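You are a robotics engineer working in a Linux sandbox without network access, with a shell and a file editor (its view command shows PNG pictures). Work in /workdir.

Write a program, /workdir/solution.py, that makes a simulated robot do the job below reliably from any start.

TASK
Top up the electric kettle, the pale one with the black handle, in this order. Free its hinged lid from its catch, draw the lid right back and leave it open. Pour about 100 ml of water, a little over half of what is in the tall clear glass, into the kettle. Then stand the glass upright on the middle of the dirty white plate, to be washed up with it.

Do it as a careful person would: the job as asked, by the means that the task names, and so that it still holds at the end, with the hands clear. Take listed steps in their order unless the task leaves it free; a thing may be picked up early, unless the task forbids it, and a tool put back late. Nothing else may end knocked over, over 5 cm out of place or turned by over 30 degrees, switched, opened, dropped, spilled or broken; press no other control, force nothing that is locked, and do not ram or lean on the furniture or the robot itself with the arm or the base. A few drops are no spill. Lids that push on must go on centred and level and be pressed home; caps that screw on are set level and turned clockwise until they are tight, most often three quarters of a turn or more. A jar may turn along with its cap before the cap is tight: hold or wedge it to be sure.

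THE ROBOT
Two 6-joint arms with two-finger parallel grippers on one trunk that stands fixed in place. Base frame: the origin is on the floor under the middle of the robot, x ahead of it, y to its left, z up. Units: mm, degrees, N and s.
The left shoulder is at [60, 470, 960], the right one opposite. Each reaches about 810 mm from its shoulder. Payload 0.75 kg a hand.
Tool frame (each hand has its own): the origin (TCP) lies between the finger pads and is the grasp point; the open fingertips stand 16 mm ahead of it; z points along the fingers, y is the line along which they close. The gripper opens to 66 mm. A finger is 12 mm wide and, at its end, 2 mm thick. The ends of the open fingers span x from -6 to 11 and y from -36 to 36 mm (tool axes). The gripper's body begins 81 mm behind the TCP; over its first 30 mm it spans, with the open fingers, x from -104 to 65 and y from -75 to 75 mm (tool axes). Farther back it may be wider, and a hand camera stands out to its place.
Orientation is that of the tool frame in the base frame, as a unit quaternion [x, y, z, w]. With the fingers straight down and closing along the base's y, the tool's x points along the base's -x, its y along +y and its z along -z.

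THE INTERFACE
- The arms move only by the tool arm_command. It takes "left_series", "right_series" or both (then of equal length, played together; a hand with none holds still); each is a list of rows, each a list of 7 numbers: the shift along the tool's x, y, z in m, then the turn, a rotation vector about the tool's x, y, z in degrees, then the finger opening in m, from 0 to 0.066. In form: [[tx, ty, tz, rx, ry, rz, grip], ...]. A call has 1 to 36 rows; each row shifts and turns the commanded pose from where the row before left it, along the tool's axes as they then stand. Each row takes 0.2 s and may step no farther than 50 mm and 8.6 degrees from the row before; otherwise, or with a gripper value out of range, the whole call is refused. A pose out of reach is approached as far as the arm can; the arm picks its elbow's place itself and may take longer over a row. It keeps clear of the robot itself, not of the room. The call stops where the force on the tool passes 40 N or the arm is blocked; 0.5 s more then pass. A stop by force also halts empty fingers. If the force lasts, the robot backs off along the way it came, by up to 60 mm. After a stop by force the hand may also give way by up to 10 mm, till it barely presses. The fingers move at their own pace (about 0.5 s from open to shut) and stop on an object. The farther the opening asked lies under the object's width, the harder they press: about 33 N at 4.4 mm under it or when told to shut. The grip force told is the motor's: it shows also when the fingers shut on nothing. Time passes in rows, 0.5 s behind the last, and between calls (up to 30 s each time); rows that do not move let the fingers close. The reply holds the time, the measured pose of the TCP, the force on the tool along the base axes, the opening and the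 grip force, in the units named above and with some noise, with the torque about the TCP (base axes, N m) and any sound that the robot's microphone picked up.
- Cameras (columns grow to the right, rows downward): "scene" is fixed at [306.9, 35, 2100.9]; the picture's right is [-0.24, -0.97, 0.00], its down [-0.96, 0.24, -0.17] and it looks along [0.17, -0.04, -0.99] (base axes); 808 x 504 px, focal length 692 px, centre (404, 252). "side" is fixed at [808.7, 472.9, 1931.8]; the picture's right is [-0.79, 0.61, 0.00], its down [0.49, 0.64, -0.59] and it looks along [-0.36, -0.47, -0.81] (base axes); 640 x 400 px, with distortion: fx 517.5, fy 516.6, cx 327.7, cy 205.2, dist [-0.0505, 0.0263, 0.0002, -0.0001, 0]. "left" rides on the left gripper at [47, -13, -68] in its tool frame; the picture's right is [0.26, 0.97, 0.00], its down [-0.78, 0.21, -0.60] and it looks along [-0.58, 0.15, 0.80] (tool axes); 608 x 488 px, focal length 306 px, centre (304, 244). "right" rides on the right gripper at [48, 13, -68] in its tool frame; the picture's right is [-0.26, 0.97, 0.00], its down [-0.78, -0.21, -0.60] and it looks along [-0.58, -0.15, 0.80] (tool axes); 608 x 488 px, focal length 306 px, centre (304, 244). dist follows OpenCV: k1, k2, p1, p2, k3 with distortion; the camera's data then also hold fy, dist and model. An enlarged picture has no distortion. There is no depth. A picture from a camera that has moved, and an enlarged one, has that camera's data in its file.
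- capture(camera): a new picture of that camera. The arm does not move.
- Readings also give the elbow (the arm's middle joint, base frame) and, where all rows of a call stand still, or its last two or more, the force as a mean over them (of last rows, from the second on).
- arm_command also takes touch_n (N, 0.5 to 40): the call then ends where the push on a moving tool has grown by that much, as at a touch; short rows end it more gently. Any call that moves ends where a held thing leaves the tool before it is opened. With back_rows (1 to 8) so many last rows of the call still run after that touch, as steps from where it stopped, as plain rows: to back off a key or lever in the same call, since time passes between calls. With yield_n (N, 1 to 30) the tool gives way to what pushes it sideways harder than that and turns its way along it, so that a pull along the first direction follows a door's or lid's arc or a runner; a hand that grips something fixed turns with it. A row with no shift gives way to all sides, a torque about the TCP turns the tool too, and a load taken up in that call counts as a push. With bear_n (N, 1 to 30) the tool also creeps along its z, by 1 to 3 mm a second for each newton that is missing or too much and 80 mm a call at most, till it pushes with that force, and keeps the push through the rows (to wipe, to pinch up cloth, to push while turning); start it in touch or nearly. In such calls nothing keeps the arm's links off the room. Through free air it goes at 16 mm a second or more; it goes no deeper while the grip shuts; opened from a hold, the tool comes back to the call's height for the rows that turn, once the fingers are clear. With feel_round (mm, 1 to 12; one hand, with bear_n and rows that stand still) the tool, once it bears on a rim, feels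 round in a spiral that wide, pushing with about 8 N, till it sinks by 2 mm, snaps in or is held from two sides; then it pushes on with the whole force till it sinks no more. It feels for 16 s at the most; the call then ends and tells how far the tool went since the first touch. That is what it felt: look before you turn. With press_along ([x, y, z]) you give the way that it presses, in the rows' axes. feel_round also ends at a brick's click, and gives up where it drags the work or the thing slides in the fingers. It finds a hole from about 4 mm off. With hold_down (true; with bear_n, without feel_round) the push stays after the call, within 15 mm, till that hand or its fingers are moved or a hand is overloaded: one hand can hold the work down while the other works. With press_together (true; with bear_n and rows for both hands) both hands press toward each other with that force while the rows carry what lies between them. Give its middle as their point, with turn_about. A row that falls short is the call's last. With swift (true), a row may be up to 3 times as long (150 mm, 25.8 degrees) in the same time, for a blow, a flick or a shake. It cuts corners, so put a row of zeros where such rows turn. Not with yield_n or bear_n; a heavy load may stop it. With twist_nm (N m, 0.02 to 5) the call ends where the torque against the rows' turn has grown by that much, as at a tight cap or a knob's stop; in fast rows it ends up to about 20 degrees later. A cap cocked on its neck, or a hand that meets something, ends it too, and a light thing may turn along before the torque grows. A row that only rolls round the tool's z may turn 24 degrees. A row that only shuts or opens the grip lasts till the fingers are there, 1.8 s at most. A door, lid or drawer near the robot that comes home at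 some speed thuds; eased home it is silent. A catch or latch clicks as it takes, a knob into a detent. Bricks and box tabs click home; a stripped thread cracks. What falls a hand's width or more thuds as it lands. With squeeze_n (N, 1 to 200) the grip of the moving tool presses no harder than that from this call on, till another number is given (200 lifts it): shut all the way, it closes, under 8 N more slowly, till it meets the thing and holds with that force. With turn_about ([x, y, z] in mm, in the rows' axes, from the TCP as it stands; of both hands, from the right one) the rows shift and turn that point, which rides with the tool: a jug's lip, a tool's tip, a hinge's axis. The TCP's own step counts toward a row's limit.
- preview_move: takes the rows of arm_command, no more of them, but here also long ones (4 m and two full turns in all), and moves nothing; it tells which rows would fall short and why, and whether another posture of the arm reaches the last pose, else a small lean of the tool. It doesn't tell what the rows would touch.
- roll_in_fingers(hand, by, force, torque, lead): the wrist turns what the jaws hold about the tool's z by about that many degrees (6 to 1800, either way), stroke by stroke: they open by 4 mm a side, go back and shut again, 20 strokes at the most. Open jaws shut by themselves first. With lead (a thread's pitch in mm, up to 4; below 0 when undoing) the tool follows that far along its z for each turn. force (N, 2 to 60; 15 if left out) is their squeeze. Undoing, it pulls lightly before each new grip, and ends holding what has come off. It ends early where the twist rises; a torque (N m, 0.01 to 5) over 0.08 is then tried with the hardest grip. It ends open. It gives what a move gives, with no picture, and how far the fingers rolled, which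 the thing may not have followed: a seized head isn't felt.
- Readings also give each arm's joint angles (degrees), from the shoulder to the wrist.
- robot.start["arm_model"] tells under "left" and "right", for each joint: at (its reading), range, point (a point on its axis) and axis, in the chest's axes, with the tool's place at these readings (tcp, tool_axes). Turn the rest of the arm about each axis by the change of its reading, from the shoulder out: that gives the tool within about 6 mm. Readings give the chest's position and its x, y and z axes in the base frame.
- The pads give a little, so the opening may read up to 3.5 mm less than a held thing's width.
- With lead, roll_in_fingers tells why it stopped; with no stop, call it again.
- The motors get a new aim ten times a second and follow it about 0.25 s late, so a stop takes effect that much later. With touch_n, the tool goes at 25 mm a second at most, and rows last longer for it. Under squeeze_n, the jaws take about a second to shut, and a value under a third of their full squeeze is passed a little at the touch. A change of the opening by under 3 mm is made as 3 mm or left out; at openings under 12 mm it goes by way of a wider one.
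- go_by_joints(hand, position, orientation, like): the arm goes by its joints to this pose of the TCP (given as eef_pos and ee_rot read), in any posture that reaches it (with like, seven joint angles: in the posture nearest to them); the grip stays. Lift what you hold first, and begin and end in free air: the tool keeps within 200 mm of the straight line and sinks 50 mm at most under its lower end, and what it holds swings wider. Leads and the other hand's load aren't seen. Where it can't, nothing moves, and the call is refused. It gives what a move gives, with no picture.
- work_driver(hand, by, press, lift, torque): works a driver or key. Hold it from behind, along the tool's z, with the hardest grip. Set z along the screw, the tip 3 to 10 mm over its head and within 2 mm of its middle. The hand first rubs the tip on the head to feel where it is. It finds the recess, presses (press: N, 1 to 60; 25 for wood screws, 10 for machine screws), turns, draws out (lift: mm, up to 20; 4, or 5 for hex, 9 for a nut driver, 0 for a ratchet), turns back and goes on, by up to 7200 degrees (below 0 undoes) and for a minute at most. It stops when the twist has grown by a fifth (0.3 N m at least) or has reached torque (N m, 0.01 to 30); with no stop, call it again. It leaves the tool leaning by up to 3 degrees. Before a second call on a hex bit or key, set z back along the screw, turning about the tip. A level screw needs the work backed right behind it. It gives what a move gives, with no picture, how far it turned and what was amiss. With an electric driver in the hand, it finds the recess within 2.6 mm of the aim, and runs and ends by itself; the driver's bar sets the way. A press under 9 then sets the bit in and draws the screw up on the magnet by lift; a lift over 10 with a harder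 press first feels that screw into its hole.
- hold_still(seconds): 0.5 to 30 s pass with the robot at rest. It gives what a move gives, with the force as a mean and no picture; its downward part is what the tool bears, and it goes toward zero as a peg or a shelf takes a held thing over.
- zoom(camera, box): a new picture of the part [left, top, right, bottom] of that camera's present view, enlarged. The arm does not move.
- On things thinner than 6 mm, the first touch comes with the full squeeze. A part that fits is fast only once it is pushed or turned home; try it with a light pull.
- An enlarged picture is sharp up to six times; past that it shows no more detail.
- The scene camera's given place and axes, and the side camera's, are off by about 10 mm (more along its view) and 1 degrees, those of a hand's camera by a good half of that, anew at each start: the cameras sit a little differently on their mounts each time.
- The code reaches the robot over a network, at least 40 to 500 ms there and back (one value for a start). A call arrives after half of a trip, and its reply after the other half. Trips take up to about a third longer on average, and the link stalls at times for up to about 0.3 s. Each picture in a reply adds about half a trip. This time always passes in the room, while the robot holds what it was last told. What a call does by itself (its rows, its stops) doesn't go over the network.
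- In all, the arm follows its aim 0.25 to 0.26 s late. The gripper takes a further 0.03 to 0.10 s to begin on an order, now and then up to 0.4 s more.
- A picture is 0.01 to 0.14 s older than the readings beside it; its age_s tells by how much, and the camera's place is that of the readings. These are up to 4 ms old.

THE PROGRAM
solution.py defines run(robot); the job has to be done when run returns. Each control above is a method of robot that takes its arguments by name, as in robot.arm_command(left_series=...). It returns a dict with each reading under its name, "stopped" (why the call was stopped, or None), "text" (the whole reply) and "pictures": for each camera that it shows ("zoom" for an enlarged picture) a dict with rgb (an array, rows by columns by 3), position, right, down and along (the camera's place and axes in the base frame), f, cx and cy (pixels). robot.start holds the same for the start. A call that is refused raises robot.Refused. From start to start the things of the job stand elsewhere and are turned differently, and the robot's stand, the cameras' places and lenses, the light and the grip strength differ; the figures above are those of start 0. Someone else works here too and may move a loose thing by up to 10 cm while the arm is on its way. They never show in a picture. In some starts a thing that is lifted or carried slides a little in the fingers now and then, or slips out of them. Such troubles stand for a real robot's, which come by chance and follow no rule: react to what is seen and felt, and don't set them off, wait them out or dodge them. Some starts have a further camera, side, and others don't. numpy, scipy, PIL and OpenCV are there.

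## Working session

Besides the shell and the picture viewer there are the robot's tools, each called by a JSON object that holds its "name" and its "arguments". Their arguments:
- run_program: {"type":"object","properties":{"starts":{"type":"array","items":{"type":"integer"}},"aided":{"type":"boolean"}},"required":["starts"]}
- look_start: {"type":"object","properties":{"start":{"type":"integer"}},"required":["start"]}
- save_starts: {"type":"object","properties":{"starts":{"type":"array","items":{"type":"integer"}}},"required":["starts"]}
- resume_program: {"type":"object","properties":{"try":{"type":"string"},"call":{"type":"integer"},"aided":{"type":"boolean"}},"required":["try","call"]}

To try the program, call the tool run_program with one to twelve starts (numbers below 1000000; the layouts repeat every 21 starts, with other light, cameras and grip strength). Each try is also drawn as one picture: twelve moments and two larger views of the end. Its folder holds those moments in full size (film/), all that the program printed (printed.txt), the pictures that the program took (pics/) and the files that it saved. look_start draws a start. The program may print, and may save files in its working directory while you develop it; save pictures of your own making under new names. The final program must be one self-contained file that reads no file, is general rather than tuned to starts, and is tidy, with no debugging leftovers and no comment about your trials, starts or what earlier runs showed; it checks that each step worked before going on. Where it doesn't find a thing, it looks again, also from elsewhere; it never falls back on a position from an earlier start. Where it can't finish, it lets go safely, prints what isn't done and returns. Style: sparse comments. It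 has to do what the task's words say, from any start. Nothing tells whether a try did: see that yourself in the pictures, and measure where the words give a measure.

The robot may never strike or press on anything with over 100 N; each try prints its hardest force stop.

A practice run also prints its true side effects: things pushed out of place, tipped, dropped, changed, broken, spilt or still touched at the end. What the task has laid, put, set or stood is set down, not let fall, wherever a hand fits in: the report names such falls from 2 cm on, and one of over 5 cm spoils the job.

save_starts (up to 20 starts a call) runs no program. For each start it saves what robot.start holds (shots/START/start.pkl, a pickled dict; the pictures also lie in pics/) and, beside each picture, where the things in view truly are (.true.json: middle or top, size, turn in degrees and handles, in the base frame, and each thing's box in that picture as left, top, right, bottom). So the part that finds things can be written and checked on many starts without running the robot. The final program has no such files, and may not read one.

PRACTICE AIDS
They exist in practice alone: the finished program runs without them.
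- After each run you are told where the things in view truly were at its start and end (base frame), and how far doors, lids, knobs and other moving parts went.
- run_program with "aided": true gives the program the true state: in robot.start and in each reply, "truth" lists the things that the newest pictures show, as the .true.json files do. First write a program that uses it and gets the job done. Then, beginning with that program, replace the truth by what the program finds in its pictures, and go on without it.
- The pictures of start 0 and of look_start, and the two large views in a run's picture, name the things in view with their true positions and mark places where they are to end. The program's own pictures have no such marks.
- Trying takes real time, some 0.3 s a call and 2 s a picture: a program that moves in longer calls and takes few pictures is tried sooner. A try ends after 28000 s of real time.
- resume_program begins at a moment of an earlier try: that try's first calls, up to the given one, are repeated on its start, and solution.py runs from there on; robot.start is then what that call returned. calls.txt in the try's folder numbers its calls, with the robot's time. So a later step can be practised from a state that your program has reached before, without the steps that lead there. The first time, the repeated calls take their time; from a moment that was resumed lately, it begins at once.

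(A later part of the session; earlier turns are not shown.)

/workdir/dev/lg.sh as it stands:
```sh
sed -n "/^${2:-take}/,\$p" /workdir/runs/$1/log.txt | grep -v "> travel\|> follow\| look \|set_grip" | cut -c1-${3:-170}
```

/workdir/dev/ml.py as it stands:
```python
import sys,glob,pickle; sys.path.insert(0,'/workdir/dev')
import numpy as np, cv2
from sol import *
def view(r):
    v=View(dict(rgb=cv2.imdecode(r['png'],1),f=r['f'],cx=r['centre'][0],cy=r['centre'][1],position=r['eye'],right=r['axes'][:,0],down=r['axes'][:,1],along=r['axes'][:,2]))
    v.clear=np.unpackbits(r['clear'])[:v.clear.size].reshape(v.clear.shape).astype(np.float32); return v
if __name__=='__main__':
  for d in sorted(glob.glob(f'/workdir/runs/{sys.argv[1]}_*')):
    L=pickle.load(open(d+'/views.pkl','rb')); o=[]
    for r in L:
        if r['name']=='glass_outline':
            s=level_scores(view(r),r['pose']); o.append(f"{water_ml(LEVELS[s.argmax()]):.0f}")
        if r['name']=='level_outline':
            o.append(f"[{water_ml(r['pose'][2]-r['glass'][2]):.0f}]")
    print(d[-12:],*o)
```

```bash
cd /workdir; python3 dev/ml.py 029; sh dev/lg.sh 029_start1003 top_up 200 | grep -v "level\|glass_outline\|TROUBLE in\|settle" | sed -n '14,90p'
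```

```text
29_start1000 178 180 176 177 172 [169] [169] [161] [167] [166] [160] [168] [167] [167] [61] [61] [67] [60] [64] [66] 79 84 76 73 [66] [66] [64] [68] 76
29_start1001 178 180 175 27 173 [171] [170] [164] 180 176 175 172 [170] [99] [147] [163] [166] [168] [169] [168] [168] [79] [50] [56] [58] [124] [22] [263] 66 74 66 63 [63] [59] [60] [59] 64
29_start1002 180 180 174 175 175 [171] [172] [158] [166] [167] [166] [71] [72] [73] [73] 86
29_start1003 178 179 161 175 174 [174] [173] [169] 178 173 173 173 [171] [166] 174 170 169 173 [167] [153] [162] [162] [45] [51] [44] [54] [53] [64] 70 71 68 67 [66] [65] 216 58 30 51 [63] [53] [51] 69 74 68 68 [68] [67] [49] [200] 71
29_start1004 178 180 175 174 173 [170] [169] [171] 136 80 56 54 [169] [165] [157] [161] [166] [164] [164] [63] [63] [58] [52] [63] 78 84 79 78 [77] [74] [77] [71] 78
29_start1005 178 178 175 175 173 [172] [172] [171] [175] [174] [70] [70] [69] 76
29_start1006 180 180 175 175 175 [173] [170] [170] [170] [76] [26] [72] [73] [67] 82
29_start1007 180 179 175 175 173 [173] [171] [167] [168] [172] [172] [60] [76] [74] [69] [68] [64] 75
29_start1008 181 177 174 176 175 [170] [170] [48] [165] [164] [81] [78] [83] 89 83 86 84 [75] [77] [81] [76] [78] [66] [65] [64] [64] [64] [64] [68] [66] [76] [133] [63] 91 92 86 85 [85] [83] [82] [82] 84
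29_start1009 178 179 175 114 173 [171] [171] [171] 178 174 174 76 [167] [171] 178 174 172 86 [169] [164] [159] 180 174 173 80 [168] [173] [167] [164] [157] [161] [165] [165] [53] [56] [55] [56] [54] 76 80 74 72 [75] [69] [64] [187] 76
29_start1010 179 177 175 177 174 [170] [168] [166] [150] [152] [160] [161] [163] [164] [53] [46] [62] [63] [76] [61] [59] 69 74 68 68 [66] [126] 72 75 69 67 [66] [64] [64] [61] 70
29_start1011 178 180 171 261 178 [173] [175] 118 177 174 236 [159] [157] [28] [33] [48] [49] [69] [53] [48] [42] 53 64 56 53 [41] [40] [42] [47] 53
pick_up left
see_glass left
grasp left -30 [578.8  69.  913.2]
  #53 held_outline [580.6  59.2 913.8   0.9   0.2   0. ] sharp 0.20 
  -> see_load [(([ 4.4, -0. ,  4.4]), ([-55.8,   0.4, -13. ]), 61.4)]
  #56 held_outline [579.1  70.4 957.5   0.9   0.5   0. ] sharp 0.19 
  -> see_load [(([3.5, 0.1, 4.3]), ([-55.7,   0.4, -13.5]), 61.4)]
line_up left
  likeness 0.99
carry left
  STOPPED stopped in row 9 (left hand): the held thing left the tool; the commanded pose is now the measured one
let_go
let_go
  likeness 0.95
top_up
take left
pick_up left
see_glass left
grasp left -30 [530.7 138.  914.1]
  #67 held_outline [532.3 135.2 913.4   0.8   0.4   0. ] sharp 0.23 
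  -> see_load [(([4.2, 0.2, 1.7]), ([-55.8,   0.4, -13.1]), 60.1)]
  #70 held_outline [531.3 136.3 962.9   2.9   1.3  -0. ] sharp 0.17 
  -> see_load [(([-1.9,  0. ,  1.1]), ([-56.2,   0.3, -11.3]), 60.1)]
line_up left
  likeness 0.95
carry left
  #73 held_outline [ 525.4  160.2 1005.    -1.5   -0.9   -0. ] sharp 0.18 
  -> see_load [(([ 4.4, -0.3,  1.6]), ([-55.7,   0.5, -13.4]), 60.1)]
  #76 held_outline [ 526.3  160.4 1005.3   -1.5   -1.1    0. ] sharp 0.18 
  -> see_load [(([ 4.4, -0.3,  1.6]), ([-55.7,   0.5, -13.5]), 60.1)]
  -> water_seen (None, np.float64(167.0), 0.0)
  -> water_seen (None, np.float64(167.0), 0.0)
tip left <<run_path>.Pour object at 0x7eff7cdf2050> 78.715545374995
  likeness 1.0
  #79 held_outline [ 535.4  164.9 1108.3   20.6  -56.9   -0.5] sharp 0.18 
  -> see_load [(([ 2.7, -0.2,  1.5]), ([-55.6,   0.4, -13.9]), 60.1)]
line_up left <<run_path>.Pour object at 0x7eff7cdf2050>
  #81 held_outline [ 528.   161.8 1011.4   -1.6   -2.2   -0.1] sharp 0.12 
  -> see_load [(([5.4, 0.5, 0.4]), ([-54.9,  -0.1, -16.4]), 57.8)]
  -> water_seen (None, np.float64(54.0), 78.97471208181594)
stand_glass
take right
set_down left [ 330.9 -120.   910. ]
carry left
  #84 held_outline [ 488.6  193.  1132.1    3.2    1.1    0. ] sharp 0.15 
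  -> see_load [(([ 8.8,  0.5, -7.7]), ([-55.7,  -0.2, -13.5]), 57.8)]
  #87 held_outline [ 452.1  192.  1259.     1.     0.7   -0. ] sharp 0.13 
  -> see_load [(([ 5.7,  0.9, -3. ]), ([-55.2,  -0.3, -15.3]), 57.8)]
  #90 held_outline [ 330.9    4.8 1256.1    0.5    0.5    0. ] sharp 0.17 
  -> see_load [(([ 9.9, -0.2, -4.9]), ([-55.1,   0.1, -15.6]), 57.8)]
  #93 held_outline [ 307.3  -76.3 1135.6    0.9    1.2   -0. ] sharp 0.15 
  -> see_load [(([ 9.3, -0.3, -5. ]), ([-55.2,   0.2, -15.2]), 57.8)]
  #96 held_outline [ 322.9 -117.6  957.3   -0.5    1.4    0. ] sharp 0.17 
  -> see_load [(([13.5, -0.2, -4.2]), ([-55.1,   0.5, -15.6]), 57.8)]
pick_up right
see_glass right
grasp right 18 [ 320.2 -117.2  911.8]
  #107 held_outline [ 323.4 -117.2  911.1   -0.7   -0.3   -0. ] sharp 0.20 
  -> see_load [(([0.8, 0. , 3.5]), ([-55.7,   0.1, -13.5]), 60.7)]
  #110 held_outline [ 322.5 -116.7  961.2   -0.7   -0.2   -0. ] sharp 0.19 
  -> see_load [(([0.6, 0.1, 3.4]), ([-55.8,   0.1, -13.2]), 60.7)]
  #112 find_plate [ 417.6 -319.6  906.     0.     0.     0. ] 1.02
  -> plate_from_above [ 426.6 -315.3  915.8    0.     0.     0. ]
set_down right [ 425.7 -315.3  921.8] <bound method Job.plate_middle of <<run_path>.Job object at 0x7eff7d7f0830>>
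carry right
  STOPPED stopped in row 7 (right hand): the held thing left the tool; the commanded pose is now the measured one
let_go
let_go
  likeness 0.98
stand_glass
take right
pick_up left
see_glass left
grasp left 30 [ 328.8 -128.3  912.2]
  #122 held_outline [ 305.7 -147.5  912.3    0.9    0.1   -0. ] sharp 0.16 
  -> see_load [(([10.7, -0.4, -1.1]), ([-55.8,  -0.7, -13.2]), 59.4)]
  #125 held_outline [ 327.6 -128.   961.1    0.9    1.6    0. ] sharp 0.14 
```

```bash
cd /workdir; sh dev/lg.sh 029_start1011 top_up 200 | grep -v "TROUBLE in\|settle" | sed -n '3,62p'; grep -h -A9 SHORT runs/029_start10{00,11}/log.txt | grep "SHORT\|regain" | cut -c1-220
```

```text
pick_up left
see_glass left
  #28 glass_outline [556.9  34.7 912.8   0.    0.    0. ] sharp 0.24 
grasp left 18 [556.9  34.7 912.8]
  #30 glass_outline [554.8  33.3 910.4   0.    0.    0. ] sharp 0.23 
  #32 glass_outline [554.   33.9 909.1   0.    0.    0. ] sharp 0.20 
  #34 glass_outline [555.7  33.5 909.3   0.    0.    0. ] sharp 0.17 
  #36 held_outline [557.3  33.8 911.9  -0.2   0.    0. ] sharp 0.15 
  #37 level 82.2 ml 172.7 score 0.44
  -> see_load [(([0.4, 0.3, 4.2]), ([-55.5,   0.1, -14.2]), 60.9)]
  #39 held_outline [558.   29.6 914.5  -1.8   1.2  -0. ] sharp 0.21 
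  #40 level 83.2 ml 175.3 score 0.47
  -> see_load [(([48.4, -1.5, 17.7]), ([-55.7,   1.8, -13.3]), 62.2)]
see_glass left
  #42 glass_outline [554.9  34.1 915.    0.    0.    0. ] sharp 0.23 
grasp left 0 [554.9  34.1 915. ]
  #44 glass_outline [552.1  36.  911.6   0.    0.    0. ] sharp 0.20 
  #46 glass_outline [555.8  32.3 912.7   0.    0.    0. ] sharp 0.19 
  #48 glass_outline [557.8  32.7 914.1   0.    0.    0. ] sharp 0.13 
  #50 held_outline [555.9  32.  920.    0.8   2.2   0. ] sharp 0.14 
  #51 level 77.0 ml 159.3 score 0.49
  -> see_load [(([-2.6,  0.1,  3.7]), ([-56.,   1., -12.]), 60.9)]
  #53 held_outline [554.2  35.  960.9   1.4   1.4  -0. ] sharp 0.13 
  #54 level 76.2 ml 157.4 score 0.48
  -> see_load [(([-1.7, -0.1,  1.7]), ([-55.8,   0.1, -12.9]), 60.2)]
line_up left
  likeness 0.98
carry left
  #56 held_outline [ 555.8   31.9 1113.5    0.2    1.5    0. ] sharp 0.13 
  #57 level 24.5 ml 28.1 score 0.40
  -> see_load [(([-1.2,  0.5,  2.6]), ([-55.9,   0.7, -12.7]), 60.2)]
  #59 held_outline [ 451.9  163.3 1159.3    0.7    1.5   -0. ] sharp 0.13 
  #60 level 26.5 ml 33.0 score 0.37
  -> see_load [(([ 0.3,  0.9, -1.4]), ([-56. ,   0.7, -11.9]), 60.2)]
  #62 held_outline [ 442.6  179.2 1007.2    1.9    1.1   -0. ] sharp 0.13 
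  #63 level 32.8 ml 48.4 score 0.40
  -> see_load [(([ 0.5,  0.6, -0.6]), ([-56.2,  -0. , -11.3]), 60.2)]
  #65 held_outline [ 441.6  179.6 1005.2    2.1    1.5    0. ] sharp 0.14 
  #66 level 33.0 ml 49.0 score 0.41
  -> see_load [(([ 0.2,  0.4, -0.8]), ([-56.2,   0.1, -11.1]), 60.2)]
  -> water_seen (None, np.float64(156.2), 0.0)
  -> water_seen (None, np.float64(155.5), 0.0)
tip left <<run_path>.Pour object at 0x7f6aeea09f50> 79.93452691894251
  likeness 0.98
  #68 held_outline [ 431.2  158.6 1107.6  -29.3   51.4    5.4] sharp 0.20 
  -> see_load [(([ 6.9, -0.1,  2.2]), ([-54.9,  -0. , -16.3]), 60.2)]
line_up left <<run_path>.Pour object at 0x7f6aeea09f50>
  #70 held_outline [ 442.3  173.3 1004.5   -0.2   -0.2   -0. ] sharp 0.11 
  #71 level 41.2 ml 69.4 score 0.53
  -> see_load [(([11.1, -0.3,  2.4]), ([-54.8,   0. , -16.6]), 60.2)]
  -> water_seen (None, np.float64(69.4), 79.79794765608877)
tip left <<run_path>.Pour object at 0x7f6aeea09f50> 81.73218019643392
  likeness 0.97
  #73 held_outline [ 436.4  172.3 1132.5  -31.8   63.6   -0.7] sharp 0.19 
  -> see_load [(([ 6.3, -0.3,  2.4]), ([-55. ,  -0. , -16.1]), 60.2)]
line_up left <<run_path>.Pour object at 0x7f6aeea09f50>
  #75 held_outline [ 440.3  174.8 1007.3    0.2    0.9    0. ] sharp 0.13 
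  #76 level 34.8 ml 53.3 score 0.38
  -> see_load [(([ 9.3, -0.6,  1.3]), ([-55.2,   0.6, -15.5]), 60.2)]
  -> water_seen (None, np.float64(45.9), 81.68646287734262)
  SHORT ['left hand out of reach, approached as far as the arm can: row 26 (row 26: joint 6 at its end (1 is at the shoulder); short by 5.0 mm and 2.0 degrees)']
  -> regain ('left', ([ -27.6,   -7.4,  108.1, -151.4,    7.2,  165.3]), ([  0.3,  -0.3, -11.4]))
  SHORT ["left hand out of reach, approached as far as the arm can: row 17 (row 17: the arm can't take that pose from this posture; short by 18.0 mm and 3.0 degrees)"]
  -> regain ('left', ([-33.1, -28.9, 119.3, -26.4,   1.1,  26. ]), ([-1.2, -0.5, -1.1]))
  SHORT ["left hand out of reach, approached as far as the arm can: row 8 (row 8: the arm can't take that pose from this posture; short by 20.0 mm and 0.0 degrees)"]
  -> regain ('left', ([-43.9,  20.2,  82.5,  -5.7,   4. ,   6.4]), ([-0.3, -0.1, -3.9]))
```

```bash
cd /workdir; ls; wc -l src/*; cat src/a_base.py
```

```text
__pycache__
dev
pics
runs
shots
solution.py
src
src_v18
src_v21
src_v28
start0
tab.py
  107 src/a_base.py
  442 src/b_see.py
  432 src/c_arm.py
  193 src/d_job.py
  112 src/dbg.py
  473 src/e_run.py
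 1759 total
"""Top up the kettle: open its lid, pour in 100 ml from the glass, stand the glass on the plate.

Units are mm and degrees. A thing's pose is a row: place of its foot (3), rotation vector (3)
and, for the kettle, the angle of its lid. A tool pose is (TCP, axes).
"""
import contextlib
import functools
import itertools

import cv2
import numpy as np
from scipy import ndimage as ndi
from scipy.optimize import least_squares
from scipy.spatial.transform import Rotation as Rot

COUNTER = 910.0
SIDE_WALL = 640.0
WIDE = 66.0
POUR_ML = 100.0
UP = np.array([0.0, 0.0, 1.0])
RNG = np.random.default_rng(0)


class Trouble(Exception):
    """A step did not work."""


def unit(v):
    return v / np.maximum(np.linalg.norm(v, axis=-1, keepdims=True), 1e-9)


def xyz(x, y, z):
    return np.stack(np.broadcast_arrays(x, y, z), -1).astype(float)


def spin(degrees):
    return Rot.from_rotvec(np.array(degrees, float), degrees=True).as_matrix()


def turn_of(R):
    return Rot.from_matrix(R).as_rotvec(degrees=True)


def rz(degrees):
    c, s = np.cos(np.radians(degrees)), np.sin(np.radians(degrees))
    return np.array([[c, -s, 0], [s, c, 0], [0, 0, 1]])


def ry(degrees):
    c, s = np.cos(np.radians(degrees)), np.sin(np.radians(degrees))
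    return np.array([[c, 0, s], [0, 1, 0], [-s, 0, c]])


def aim(yaw, pitch, roll=0.0):
    """Tool axes with the fingers toward yaw and pitched down; unrolled, the camera is underneath."""
    return rz(yaw) @ ry(90 + pitch) @ rz(roll)


def bearing(v):
    return np.degrees(np.arctan2(v[1], v[0]))


def apart(a, b):
    return float(np.hypot(a[0] - b[0], a[1] - b[1]))


# ---------------------------------------------------------------- shapes of the things

# Kettle: x toward the handle, z up from the foot.
RIM = 196.0
LID_OPEN = 82.0
HINGE = np.array([58.5, 0, 199])
KNOB = np.array([-15.5, 0, 222.2])
HANDLE = xyz([64, 85, 100, 121, 123, 125, 101, 80], 0, [178, 178, 178, 164, 110, 65, 46, 40])
GLASS_TOP, GLASS_FLOOR, GLASS_WALL = 150.0, 13.0, 2.3
GRIP_HEIGHT, GRIP_PITCH = 68.0, 14.0
PLATE_FLOOR = 6.0


def kettle_radius(z):
    return 79 - 0.1145 * (z - 20)


def glass_radius(z):
    return 30 + 0.01 * z


def water_ml(level=GLASS_TOP, tilt=0.0):
    """What the glass holds up to a level, or at most at a tilt."""
    z = np.linspace(GLASS_FLOOR, level, 200)
    r = glass_radius(z) - GLASS_WALL
    c = ((r[-1] - (GLASS_TOP - z) / np.tan(np.radians(max(tilt, 1e-3)))) / r).clip(-1, 1) if tilt else -1
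    return float(np.mean(r ** 2 * (np.arccos(c) - c * np.sqrt(1 - c * c))) * (level - GLASS_FLOOR) / 1000)


def tilt_keeping(ml):
    tilts = np.arange(90, 20, -0.5)
    return float(np.interp(ml, [water_ml(tilt=t) for t in tilts], tilts))


def swing(points, angle):
    """Points (1 or M, ..., 3) of the shut lid, with the lid opened by each of M angles."""
    a = np.radians(angle).reshape((-1,) + (1,) * (points.ndim - 2))
    u, v, w = np.moveaxis(points - HINGE, -1, 0)
    return HINGE + xyz(u * np.cos(a) + w * np.sin(a), v, w * np.cos(a) - u * np.sin(a))
```

```bash
cd /workdir; cat src/e_run.py
```

```text
# ---------------------------------------------------------------- the job

class Job:
    def __init__(self, robot):
        self.robot, self.room = robot, Room()
        self.left, self.right = self.arms = [Arm(robot, name, self.room) for name in ('left', 'right')]
        self.shifts = {}            # by thing: where a hand sees it, less where the scene camera does
        self.kettle_picture = None  # from above, when a hand last saw the kettle
        self.levels = []            # scores for the water's level, from each look since the glass was last tipped
        self.full_ml = None
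        self.tipped = 0.0           # the farthest tilt so far
        self.todo = ['opening the lid', 'pouring the water', 'standing the glass on the plate']

    def other(self, arm):
        return self.right if arm is self.left else self.left

    def holder(self):
        return next((arm for arm in self.arms if arm.load is not None), None)

    def park(self, *arms):
        for arm in arms:
            arm.travel(PARKED)

    # ---- looking

    def overhead(self, point=None, half=None):
        """The scene camera's picture, or an enlarged part of it round a point."""
        whole = View(self.robot.capture(camera='scene')['pictures']['scene'])
        if point is None:
            return whole
        size = np.array(whole.rgb.shape[1::-1])
        span = np.minimum(size / size[1] * half * whole.f / np.linalg.norm(point - whole.eye), size / 2)
        middle = whole.project(point).clip(span, size - span)
        box = [int(v) for v in (*(middle - span), *(middle + span))]
        return View(self.robot.zoom(camera='scene', box=box)['pictures']['zoom'])

    def shift(self, name, size):
        return np.pad(self.shifts.get(name, next(iter(self.shifts.values()), np.zeros(3))), (0, size - 3))

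    def kettle_from_above(self):
        """The kettle's pose by the scene camera, or None."""
        near, value = find_body(self.overhead(), np.array([500, 0, COUNTER, 0, 0, 0, 0]), 520)
        if value < 0.68:
            return None
        view = self.overhead(near[:3] + 130 * UP, 170)
        return view.on_counter(find_kettle(view, near, 6), 170) + self.shift('kettle', 7)

    def plate_from_above(self):
        view = self.overhead()
        pose, value = find_plate(view, np.array([500, 0, COUNTER, 0, 0, 0]), 560, 18)
        return view.on_counter(pose, 24) + self.shift('plate', 6) if value > 0.8 else None

    def views_round(self, arm, foot, height, distance, dip):
        """Pictures of a place from a few viewpoints, and then of the places round it; each with its place."""
        if foot is None:
            foot = np.array([500, 150 * arm.side, COUNTER])
        for dx, dy in ((0, 0), (110, 0), (-110, 0), (0, -150), (0, 150), (0, -300), (0, 300)):
            place = foot[:3] + [dx, dy, 0]
            for q in itertools.islice(arm.viewpoints(place + height * UP, distance, dip), 0, 1 if dx or dy else 9, 4):
                try:
                    way = arm.route(q)
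                except Trouble:
                    continue
                arm.travel(q, way)
                yield arm.look(), place

    def learn_shift(self, name, above, pose):
        if above is not None and apart(above, pose) < (30 if self.shifts else 70):
            self.shifts[name] = self.shift(name, 3) + pose[:3] - above[:3]

    def see_kettle(self, arm, anew):
        """Look at the kettle till two looks agree; anew where it may stand elsewhere."""
        room, above = self.room, None
        if anew:
            self.park(*self.arms)
            above = self.kettle_from_above()
            if above is not None and (room.kettle is None or apart(above, room.kettle) > 25):
                room.kettle = above
        for view, place in self.views_round(arm, room.kettle, 150, 270, 32):
            pose = find_kettle(view, find_body(view, np.r_[place, 0, 0, 0, 0], 130)[0], 4)
            if sharpness(view, kettle_outline, pose) > 0.16:
                before, room.kettle = room.kettle, pose
                if before is not None and alike(before, pose):
                    self.kettle_picture = self.overhead()
                    return self.learn_shift('kettle', above, pose)
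        raise Trouble('the kettle is not found')

    def kettle_stays(self):
        """Whether the kettle and its lid look from above as they did when a hand last saw them."""
        kettle = self.room.kettle - self.shift('kettle', 7)
        top = np.concatenate([ring(62, RIM, 3), swing(ring(50, 200, 3)[None], kettle[6:])[0]]).reshape(-1, 3)
        return likeness(self.kettle_picture, self.overhead(), kettle[:3] + top @ rz(kettle[5]).T) > 0.55

    def see_plate(self):
        above = self.plate_from_above()
        if above is not None:
            self.room.plate = above
        for view, place in self.views_round(self.right, self.room.plate, 0, 380, 50):
            pose, _ = find_plate(view, np.r_[place, 0, 0, 0], 130, 4)
            if sharpness(view, plate_outline, pose) > 0.25:
                self.room.plate = pose
                return self.learn_shift('plate', above, pose)
        raise Trouble('the plate is not found')

    def could_stand(self, feet):
        return self.room.kettle_gap((feet + 20 * UP)[None])[0] > 12

    def see_glass(self, arm):
        room = self.room
        last = room.glass
        if last is None:
            last = (room.plate[:3] + room.kettle[:3]) / 2 + 28 * unit(room.kettle[:3] - room.plate[:3])
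        for view, place in self.views_round(arm, last, 70, 280, 33):
            pose = find_glass(view, np.r_[place, 0, 0, 0], 150, self.could_stand)
            room.glass = pose if sharpness(view, glass_outline, pose) > 0.17 else None
            if room.glass is not None:
                return
        raise Trouble('the glass is not found')

    def survey(self):
        for arm in self.arms:
            arm.calibrate()
            self.park(arm)
        self.room.kettle = self.kettle_from_above()
        if self.room.kettle is None:
            self.see_kettle(self.left, False)
            self.park(self.left)
        self.see_plate()
        self.see_glass(self.right)

    # ---- the lid

    def open_lid(self):
        if self.room.glass is None or self.room.plate is None:
            self.survey()
        arm = self.left
        self.see_kettle(arm, True)
        for attempt in range(5):
            if self.room.kettle[6] > LID_OPEN - 8:
                return
            plans = lid_plans(self.arms, self.room.kettle)
            if not plans or attempt == 4:
                break
            _, arm, pinch, parts = plans[attempt % len(plans)]
            self.park(self.other(arm))
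            swung = self.swing_lid(arm, pinch, *parts, strict=0.85 ** attempt)
            self.see_kettle(arm, not swung)
        raise Trouble('the lid could not be opened')

    def swing_lid(self, arm, pinch, way_in, arc, way_out, strict):
        """Gives False where the kettle or its knob is not where it was seen."""
        room = self.room

        def follow(path, *pace):
            arm.follow(placed(room.kettle, path), *pace)

        arm.travel(arm.trace(placed(room.kettle, way_in + arc))[0])
        for station in way_in[:2]:
            follow([station])
            view = arm.look()
            pose = fit_kettle(view, room.kettle, 3)
            if sharpness(view, kettle_outline, pose) < 0.11 * strict or apart(pose, room.kettle) > 20:
                follow(way_in[:1])
                return False
            room.kettle = pose
        follow(way_in[1:2])
        arm.settle()
        follow(way_in[2:] + arc[:1], 8)
        if pinch:
            arm.settle()
            arm.set_grip(0, squeeze_n=18)
            arm.wait(0.8)
            if not 17 < arm.opening < 30:
                arm.set_grip(WIDE, squeeze_n=200)
                follow(way_in[::-1])
                return False
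        follow(arc[1:], 5, 3.5)
        room.kettle[6] = LID_OPEN
        if pinch:
            arm.set_grip(50, squeeze_n=200)
        follow(way_out, 12)
        arm.set_grip(WIDE)
        return True

    # ---- the glass

    def see_load(self, arm):
        """Look how the glass sits in the fingers, and at the water in it."""
        view = arm.look(at_load=True)
        R = arm.R
        axis = R @ arm.load[1]
        lean = unit(np.cross(UP, axis)) * np.degrees(np.arccos(axis[2].clip(-1, 1)))
        pose = fit_held_glass(view, np.r_[arm.p + R @ arm.load[0], lean], arm.p, R[:, 1])
        if sharpness(view, held_outline, pose) > 0.08:
            arm.load = R.T @ (pose[:3] - arm.p), R.T @ spin(pose[3:]) @ UP
            if arm.tilt() < 5:
                self.levels.append(level_scores(view, pose))

    def take(self, arm):
        """Get the glass into a hand; where that can't reach it, the other stands it nearer first."""
        other = self.other(arm)
        if arm.load is not None:
            return
        if other.load is None and self.room.glass is not None and grasp_plan(arm, self.room.glass[:3]) and self.pick_up(arm):
            return
        if other.load is not None or self.pick_up(other):
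            self.set_down(other, self.free_spot(other, arm))
        if not self.pick_up(arm):
            raise Trouble(f'the {arm.name} hand cannot get at the glass')

    def pick_up(self, arm):
        """Gives False where the glass stands out of this hand's reach."""
        self.park(self.other(arm))
        for attempt in range(4):
            self.see_glass(arm)
            plan = grasp_plan(arm, self.room.glass[:3])
            if plan is None:
                return False
            if self.grasp(arm, *plan[1:], strict=0.85 ** attempt):
                return True
        raise Trouble('the glass could not be taken')

    def grasp(self, arm, swerve, lifting_place, strict):
        """Close in on the glass, look by look, and lift it; gives False where it is not there or not held well."""
        room = self.room
        slide = lifting_place - room.glass[:3]

        def station(back, up=0):
            return holding(arm, GRIP_LOAD, room.glass[:3] + UP * up, swerve, back)

        arm.travel(arm.usual(*station(115, 20)))
        for back, up, reach, sharp in ((115, 20, 12, 0.155), (66, 4, 6, 0.14), (34, 0, 3, 0.11)):
            arm.follow([station(back, up)])
            view = arm.look()
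            pose = find_glass(view, room.glass, reach, self.could_stand)
            if sharpness(view, glass_outline, pose) < sharp * strict:
                arm.follow([station(115, 20)])
                return False
            room.glass = pose
        arm.follow([station(32)])
        arm.settle(2)
        arm.follow([station(0)], 8)
        arm.set_grip(0)
        if arm.opening < 50:
            arm.set_grip(WIDE)
            arm.follow([station(115, 20)], 12)
            return False
        arm.load, room.held = GRIP_LOAD, True
        self.see_load(arm)
        if slide.any():
            room.glass[:3] += slide
            arm.follow([station(0, 3)], 5)
        arm.follow([station(0, 50)], 10)
        self.see_load(arm)
        stalled = arm.goal[0][2] - arm.p[2] > 22
        if stalled:
            arm.strength *= 0.975
        if stalled or not arm.holds_well():
            self.lower(arm, room.glass[:3], swerve)
        return arm.load is not None

    def carry(self, arm, goal):
        """Take the glass to a tool pose, looking at it on the way; gives False where it has slid and is not there."""
        for attempt in range(3):
            path, foot = carry_path(arm, goal), arm.load[0]
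            for part in np.array_split(np.arange(len(path)), 1 + len(path) // 14):
                arm.follow([path[i] for i in part], 22, 4)
                self.see_load(arm)
                if np.linalg.norm(arm.load[0] - foot) > 15 and part[-1] < len(path) - 1:
                    return False
            if abs(arm.q[3] - arm.usual(*goal)[3]) < 100:
                return True
        return False

    def free_spot(self, giver, taker=None):
        """A free place on the counter where one hand can stand the glass and another pick it up."""
        room = self.room
        feet = [xyz(x, y, COUNTER) for x in room.front() + np.arange(5, 250, 20) for y in np.arange(-200, 200, 20)]
        feet = np.array(feet + [xyz(*room.glass[:2], COUNTER)] * bool(room.front() < room.glass[0]))
        least, spot = np.inf, None
        for foot, gap in zip(feet, room.glass_gap(feet)):
            ways = stances(giver, foot) if gap > 20 else []
            if ways:
                cost = ways[0][0] + max(0, 70 - gap) / 15 + apart(foot, room.glass) / 200
                plan = grasp_plan(taker, foot) if taker and cost < least else [0]
                if plan and cost + plan[0] < least:
                    least, spot = cost + plan[0], foot
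        if spot is None:
            raise Trouble('there is no free place for the glass')
        return spot

    def set_down(self, arm, foot, again=None):
        """Stand the glass on a foot; again gives that place anew, once the glass is over it."""
        for attempt in range(4):
            ways = stances(arm, foot, arm.load)
            if not ways:
                break
            there = self.carry(arm, holding(arm, arm.load, foot + 50 * UP, ways[0][1]))
            before, foot = foot, again() if again else foot
            if there and apart(before, foot) < 10:
                arm.follow([holding(arm, arm.load, foot + 16 * UP, ways[0][1])], 10)
                arm.settle()
                return self.lower(arm, foot, ways[0][1])
        raise Trouble(f'the {arm.name} hand cannot stand the glass there')

    def lower(self, arm, foot, swerve):
        """Lower the glass till the hand stays behind its aim, let go and draw back."""
        def station(up, back=0):
            return holding(arm, load, foot + UP * up, swerve, back)

        load = arm.load
        for down in range(4, 35, 5):
            arm.follow([station(-down)], 3)
            short = arm.p[2] - arm.goal[0][2]
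            if short > 5:
                break
        arm.load, self.room.held, self.room.glass = None, False, np.r_[foot, 0, 0, 0]
        foot = foot + UP * (short - down)
        arm.set_grip(WIDE)
        arm.follow([station(0, 45)], 8)
        arm.follow([station(20, 115)])

    # ---- pouring

    def pourer(self):
        """The arm that is to pour; the left one has to hand the glass over afterwards."""
        costs = {arm: plans[0][0] for arm in self.arms for plans in [pour_plans(arm, GRIP_LOAD)] if plans}
        if len(costs) == 2:
            try:
                self.free_spot(self.left, self.right)
                if not grasp_plan(self.left, self.room.glass[:3]):
                    self.free_spot(self.right, self.left)
                costs[self.left] += 3
            except Trouble:
                return self.right
        if not costs:
            raise Trouble('no hand can pour into the kettle')
        return min(costs, key=costs.get)

    def line_up(self, arm, pour=None):
        """Hold the glass upright beside the kettle's mouth, unless a pour has left it there; gives the way to pour."""
        for attempt in range(4):
            load, there = arm.load, True
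            if pour is None:
                plans = pour_plans(arm, load)
                if not plans:
                    raise Trouble(f'the {arm.name} hand cannot pour')
                pour = plans[0][1]
                self.check_kettle()
                there = self.carry(arm, pour.pose(load, 0))
            arm.wait(2)
            self.see_load(arm)
            if not arm.holds_well():
                break
            if there and np.linalg.norm(arm.load[0] - load[0]) < 8:
                return pour
            pour = None
        raise Trouble('the glass slides in the fingers')

    def check_kettle(self):
        if not self.kettle_stays():
            raise Trouble('the kettle or its lid has moved')

    def water_seen(self, expected, doubt):
        """The ml in the glass by its level, within some doubt of what is expected."""
        ml = np.array([water_ml(level) for level in LEVELS])
        score = sum(self.levels) / max(len(self.levels), 1)
        return ml[np.argmax(score - 0.1 * ((ml - expected) / doubt) ** 4)]

    def tip(self, arm, pour, target):
        """Tip the glass to a tilt, let the water run, and turn it upright again."""
        brim = min(max(tilt_keeping(self.full_ml), self.tipped), target) - 7
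        self.check_kettle()
        try:
            arm.follow(pour.path(arm.load, 0, brim), 15, 4)
            self.see_load(arm)
            arm.follow([pour.pose(arm.load, brim)], 10)
            arm.settle()
            tilt = target - 1.5 + np.clip(brim - arm.tilt(), -3, 3)
            arm.follow(pour.path(arm.load, brim, tilt), 5, 0.7)
            for _ in range(3):
                more = min(target - arm.tilt(), 3)
                if more < 0.3:
                    break
                arm.follow(pour.path(arm.load, tilt, tilt + more), 5, 0.5)
                tilt += more
            arm.wait(4)
        finally:
            if arm.load is not None:
                self.tipped, self.levels = max(self.tipped, arm.tilt()), []
                if arm.tilt() > brim:
                    arm.follow(pour.path(arm.load, arm.tilt(), brim)[1:], 10, 2.5)
                    arm.wait(1)
                arm.follow(pour.path(arm.load, min(arm.tilt(), brim), 0), 15, 4)

    def top_up(self):
        """Tip the glass as far as its shape says; then make up what its level shows missing."""
        arm = self.holder() or self.pourer()
        self.take(arm)
        pour = self.line_up(arm)
        self.full_ml = self.full_ml or self.water_seen(POUR_ML / 0.55, 40)
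        for attempt in range(4):
            by_tilt = min(self.full_ml, water_ml(tilt=self.tipped))
            missing = POUR_ML - self.full_ml + self.water_seen(by_tilt + 3, 16)
            keep = max(by_tilt - missing - 2, self.full_ml - POUR_ML - 16)
            if missing < 8 or keep > by_tilt - 3 or attempt == 3:
                break
            self.tip(arm, pour, tilt_keeping(keep))
            pour = self.line_up(arm, pour)
        if abs(missing) > 20:
            print(f'Not done: the right amount of water ({POUR_ML - missing:.0f} ml were poured).')

    # ---- the plate

    def plate_middle(self):
        above = self.plate_from_above()
        if above is not None and apart(above, self.room.plate) > 8:
            self.room.plate = above
        return self.room.plate[:3] + PLATE_FLOOR * UP

    def stand_glass(self):
        self.take(self.right)
        self.set_down(self.right, self.plate_middle(), self.plate_middle)
        self.see_glass(self.right)
        self.park(*self.arms)
        if apart(self.room.glass, self.plate_middle()) > 18:
            raise Trouble('the glass does not stand on the middle of the plate')

    # ---- all steps

    def let_go(self):
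        """Stand the glass somewhere free, and take both hands away."""
        for arm in self.arms:
            if arm.lost:
                arm.regain()
        if self.holder():
            self.set_down(self.holder(), self.free_spot(self.holder()))
        for arm in self.arms:
            arm.back_off()
        self.park(*self.arms)

    def lid_stays_open(self):
        return self.kettle_picture is not None and self.room.kettle[6] > LID_OPEN - 8 and self.kettle_stays()

    def work(self):
        steps = dict(zip(self.todo, (self.open_lid, self.top_up, self.stand_glass)))
        lid, trouble = self.todo[0], None
        for attempt in range(6):
            try:
                if trouble:
                    self.let_go()
                if lid not in self.todo and not self.lid_stays_open():
                    self.todo.insert(0, lid)
                while self.todo:
                    steps[self.todo[0]]()
                    del self.todo[0]
                if self.lid_stays_open():
                    return None
                trouble = 'the kettle or its lid has moved'
            except Exception as caught:
                trouble = str(caught) or type(caught).__name__
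            self.let_go()
        return trouble


def run(robot):
    job = Job(robot)
    trouble = job.work()
    if trouble:
        print(f"Not done: {', '.join(job.todo) or 'the last check'} ({trouble}).")
```

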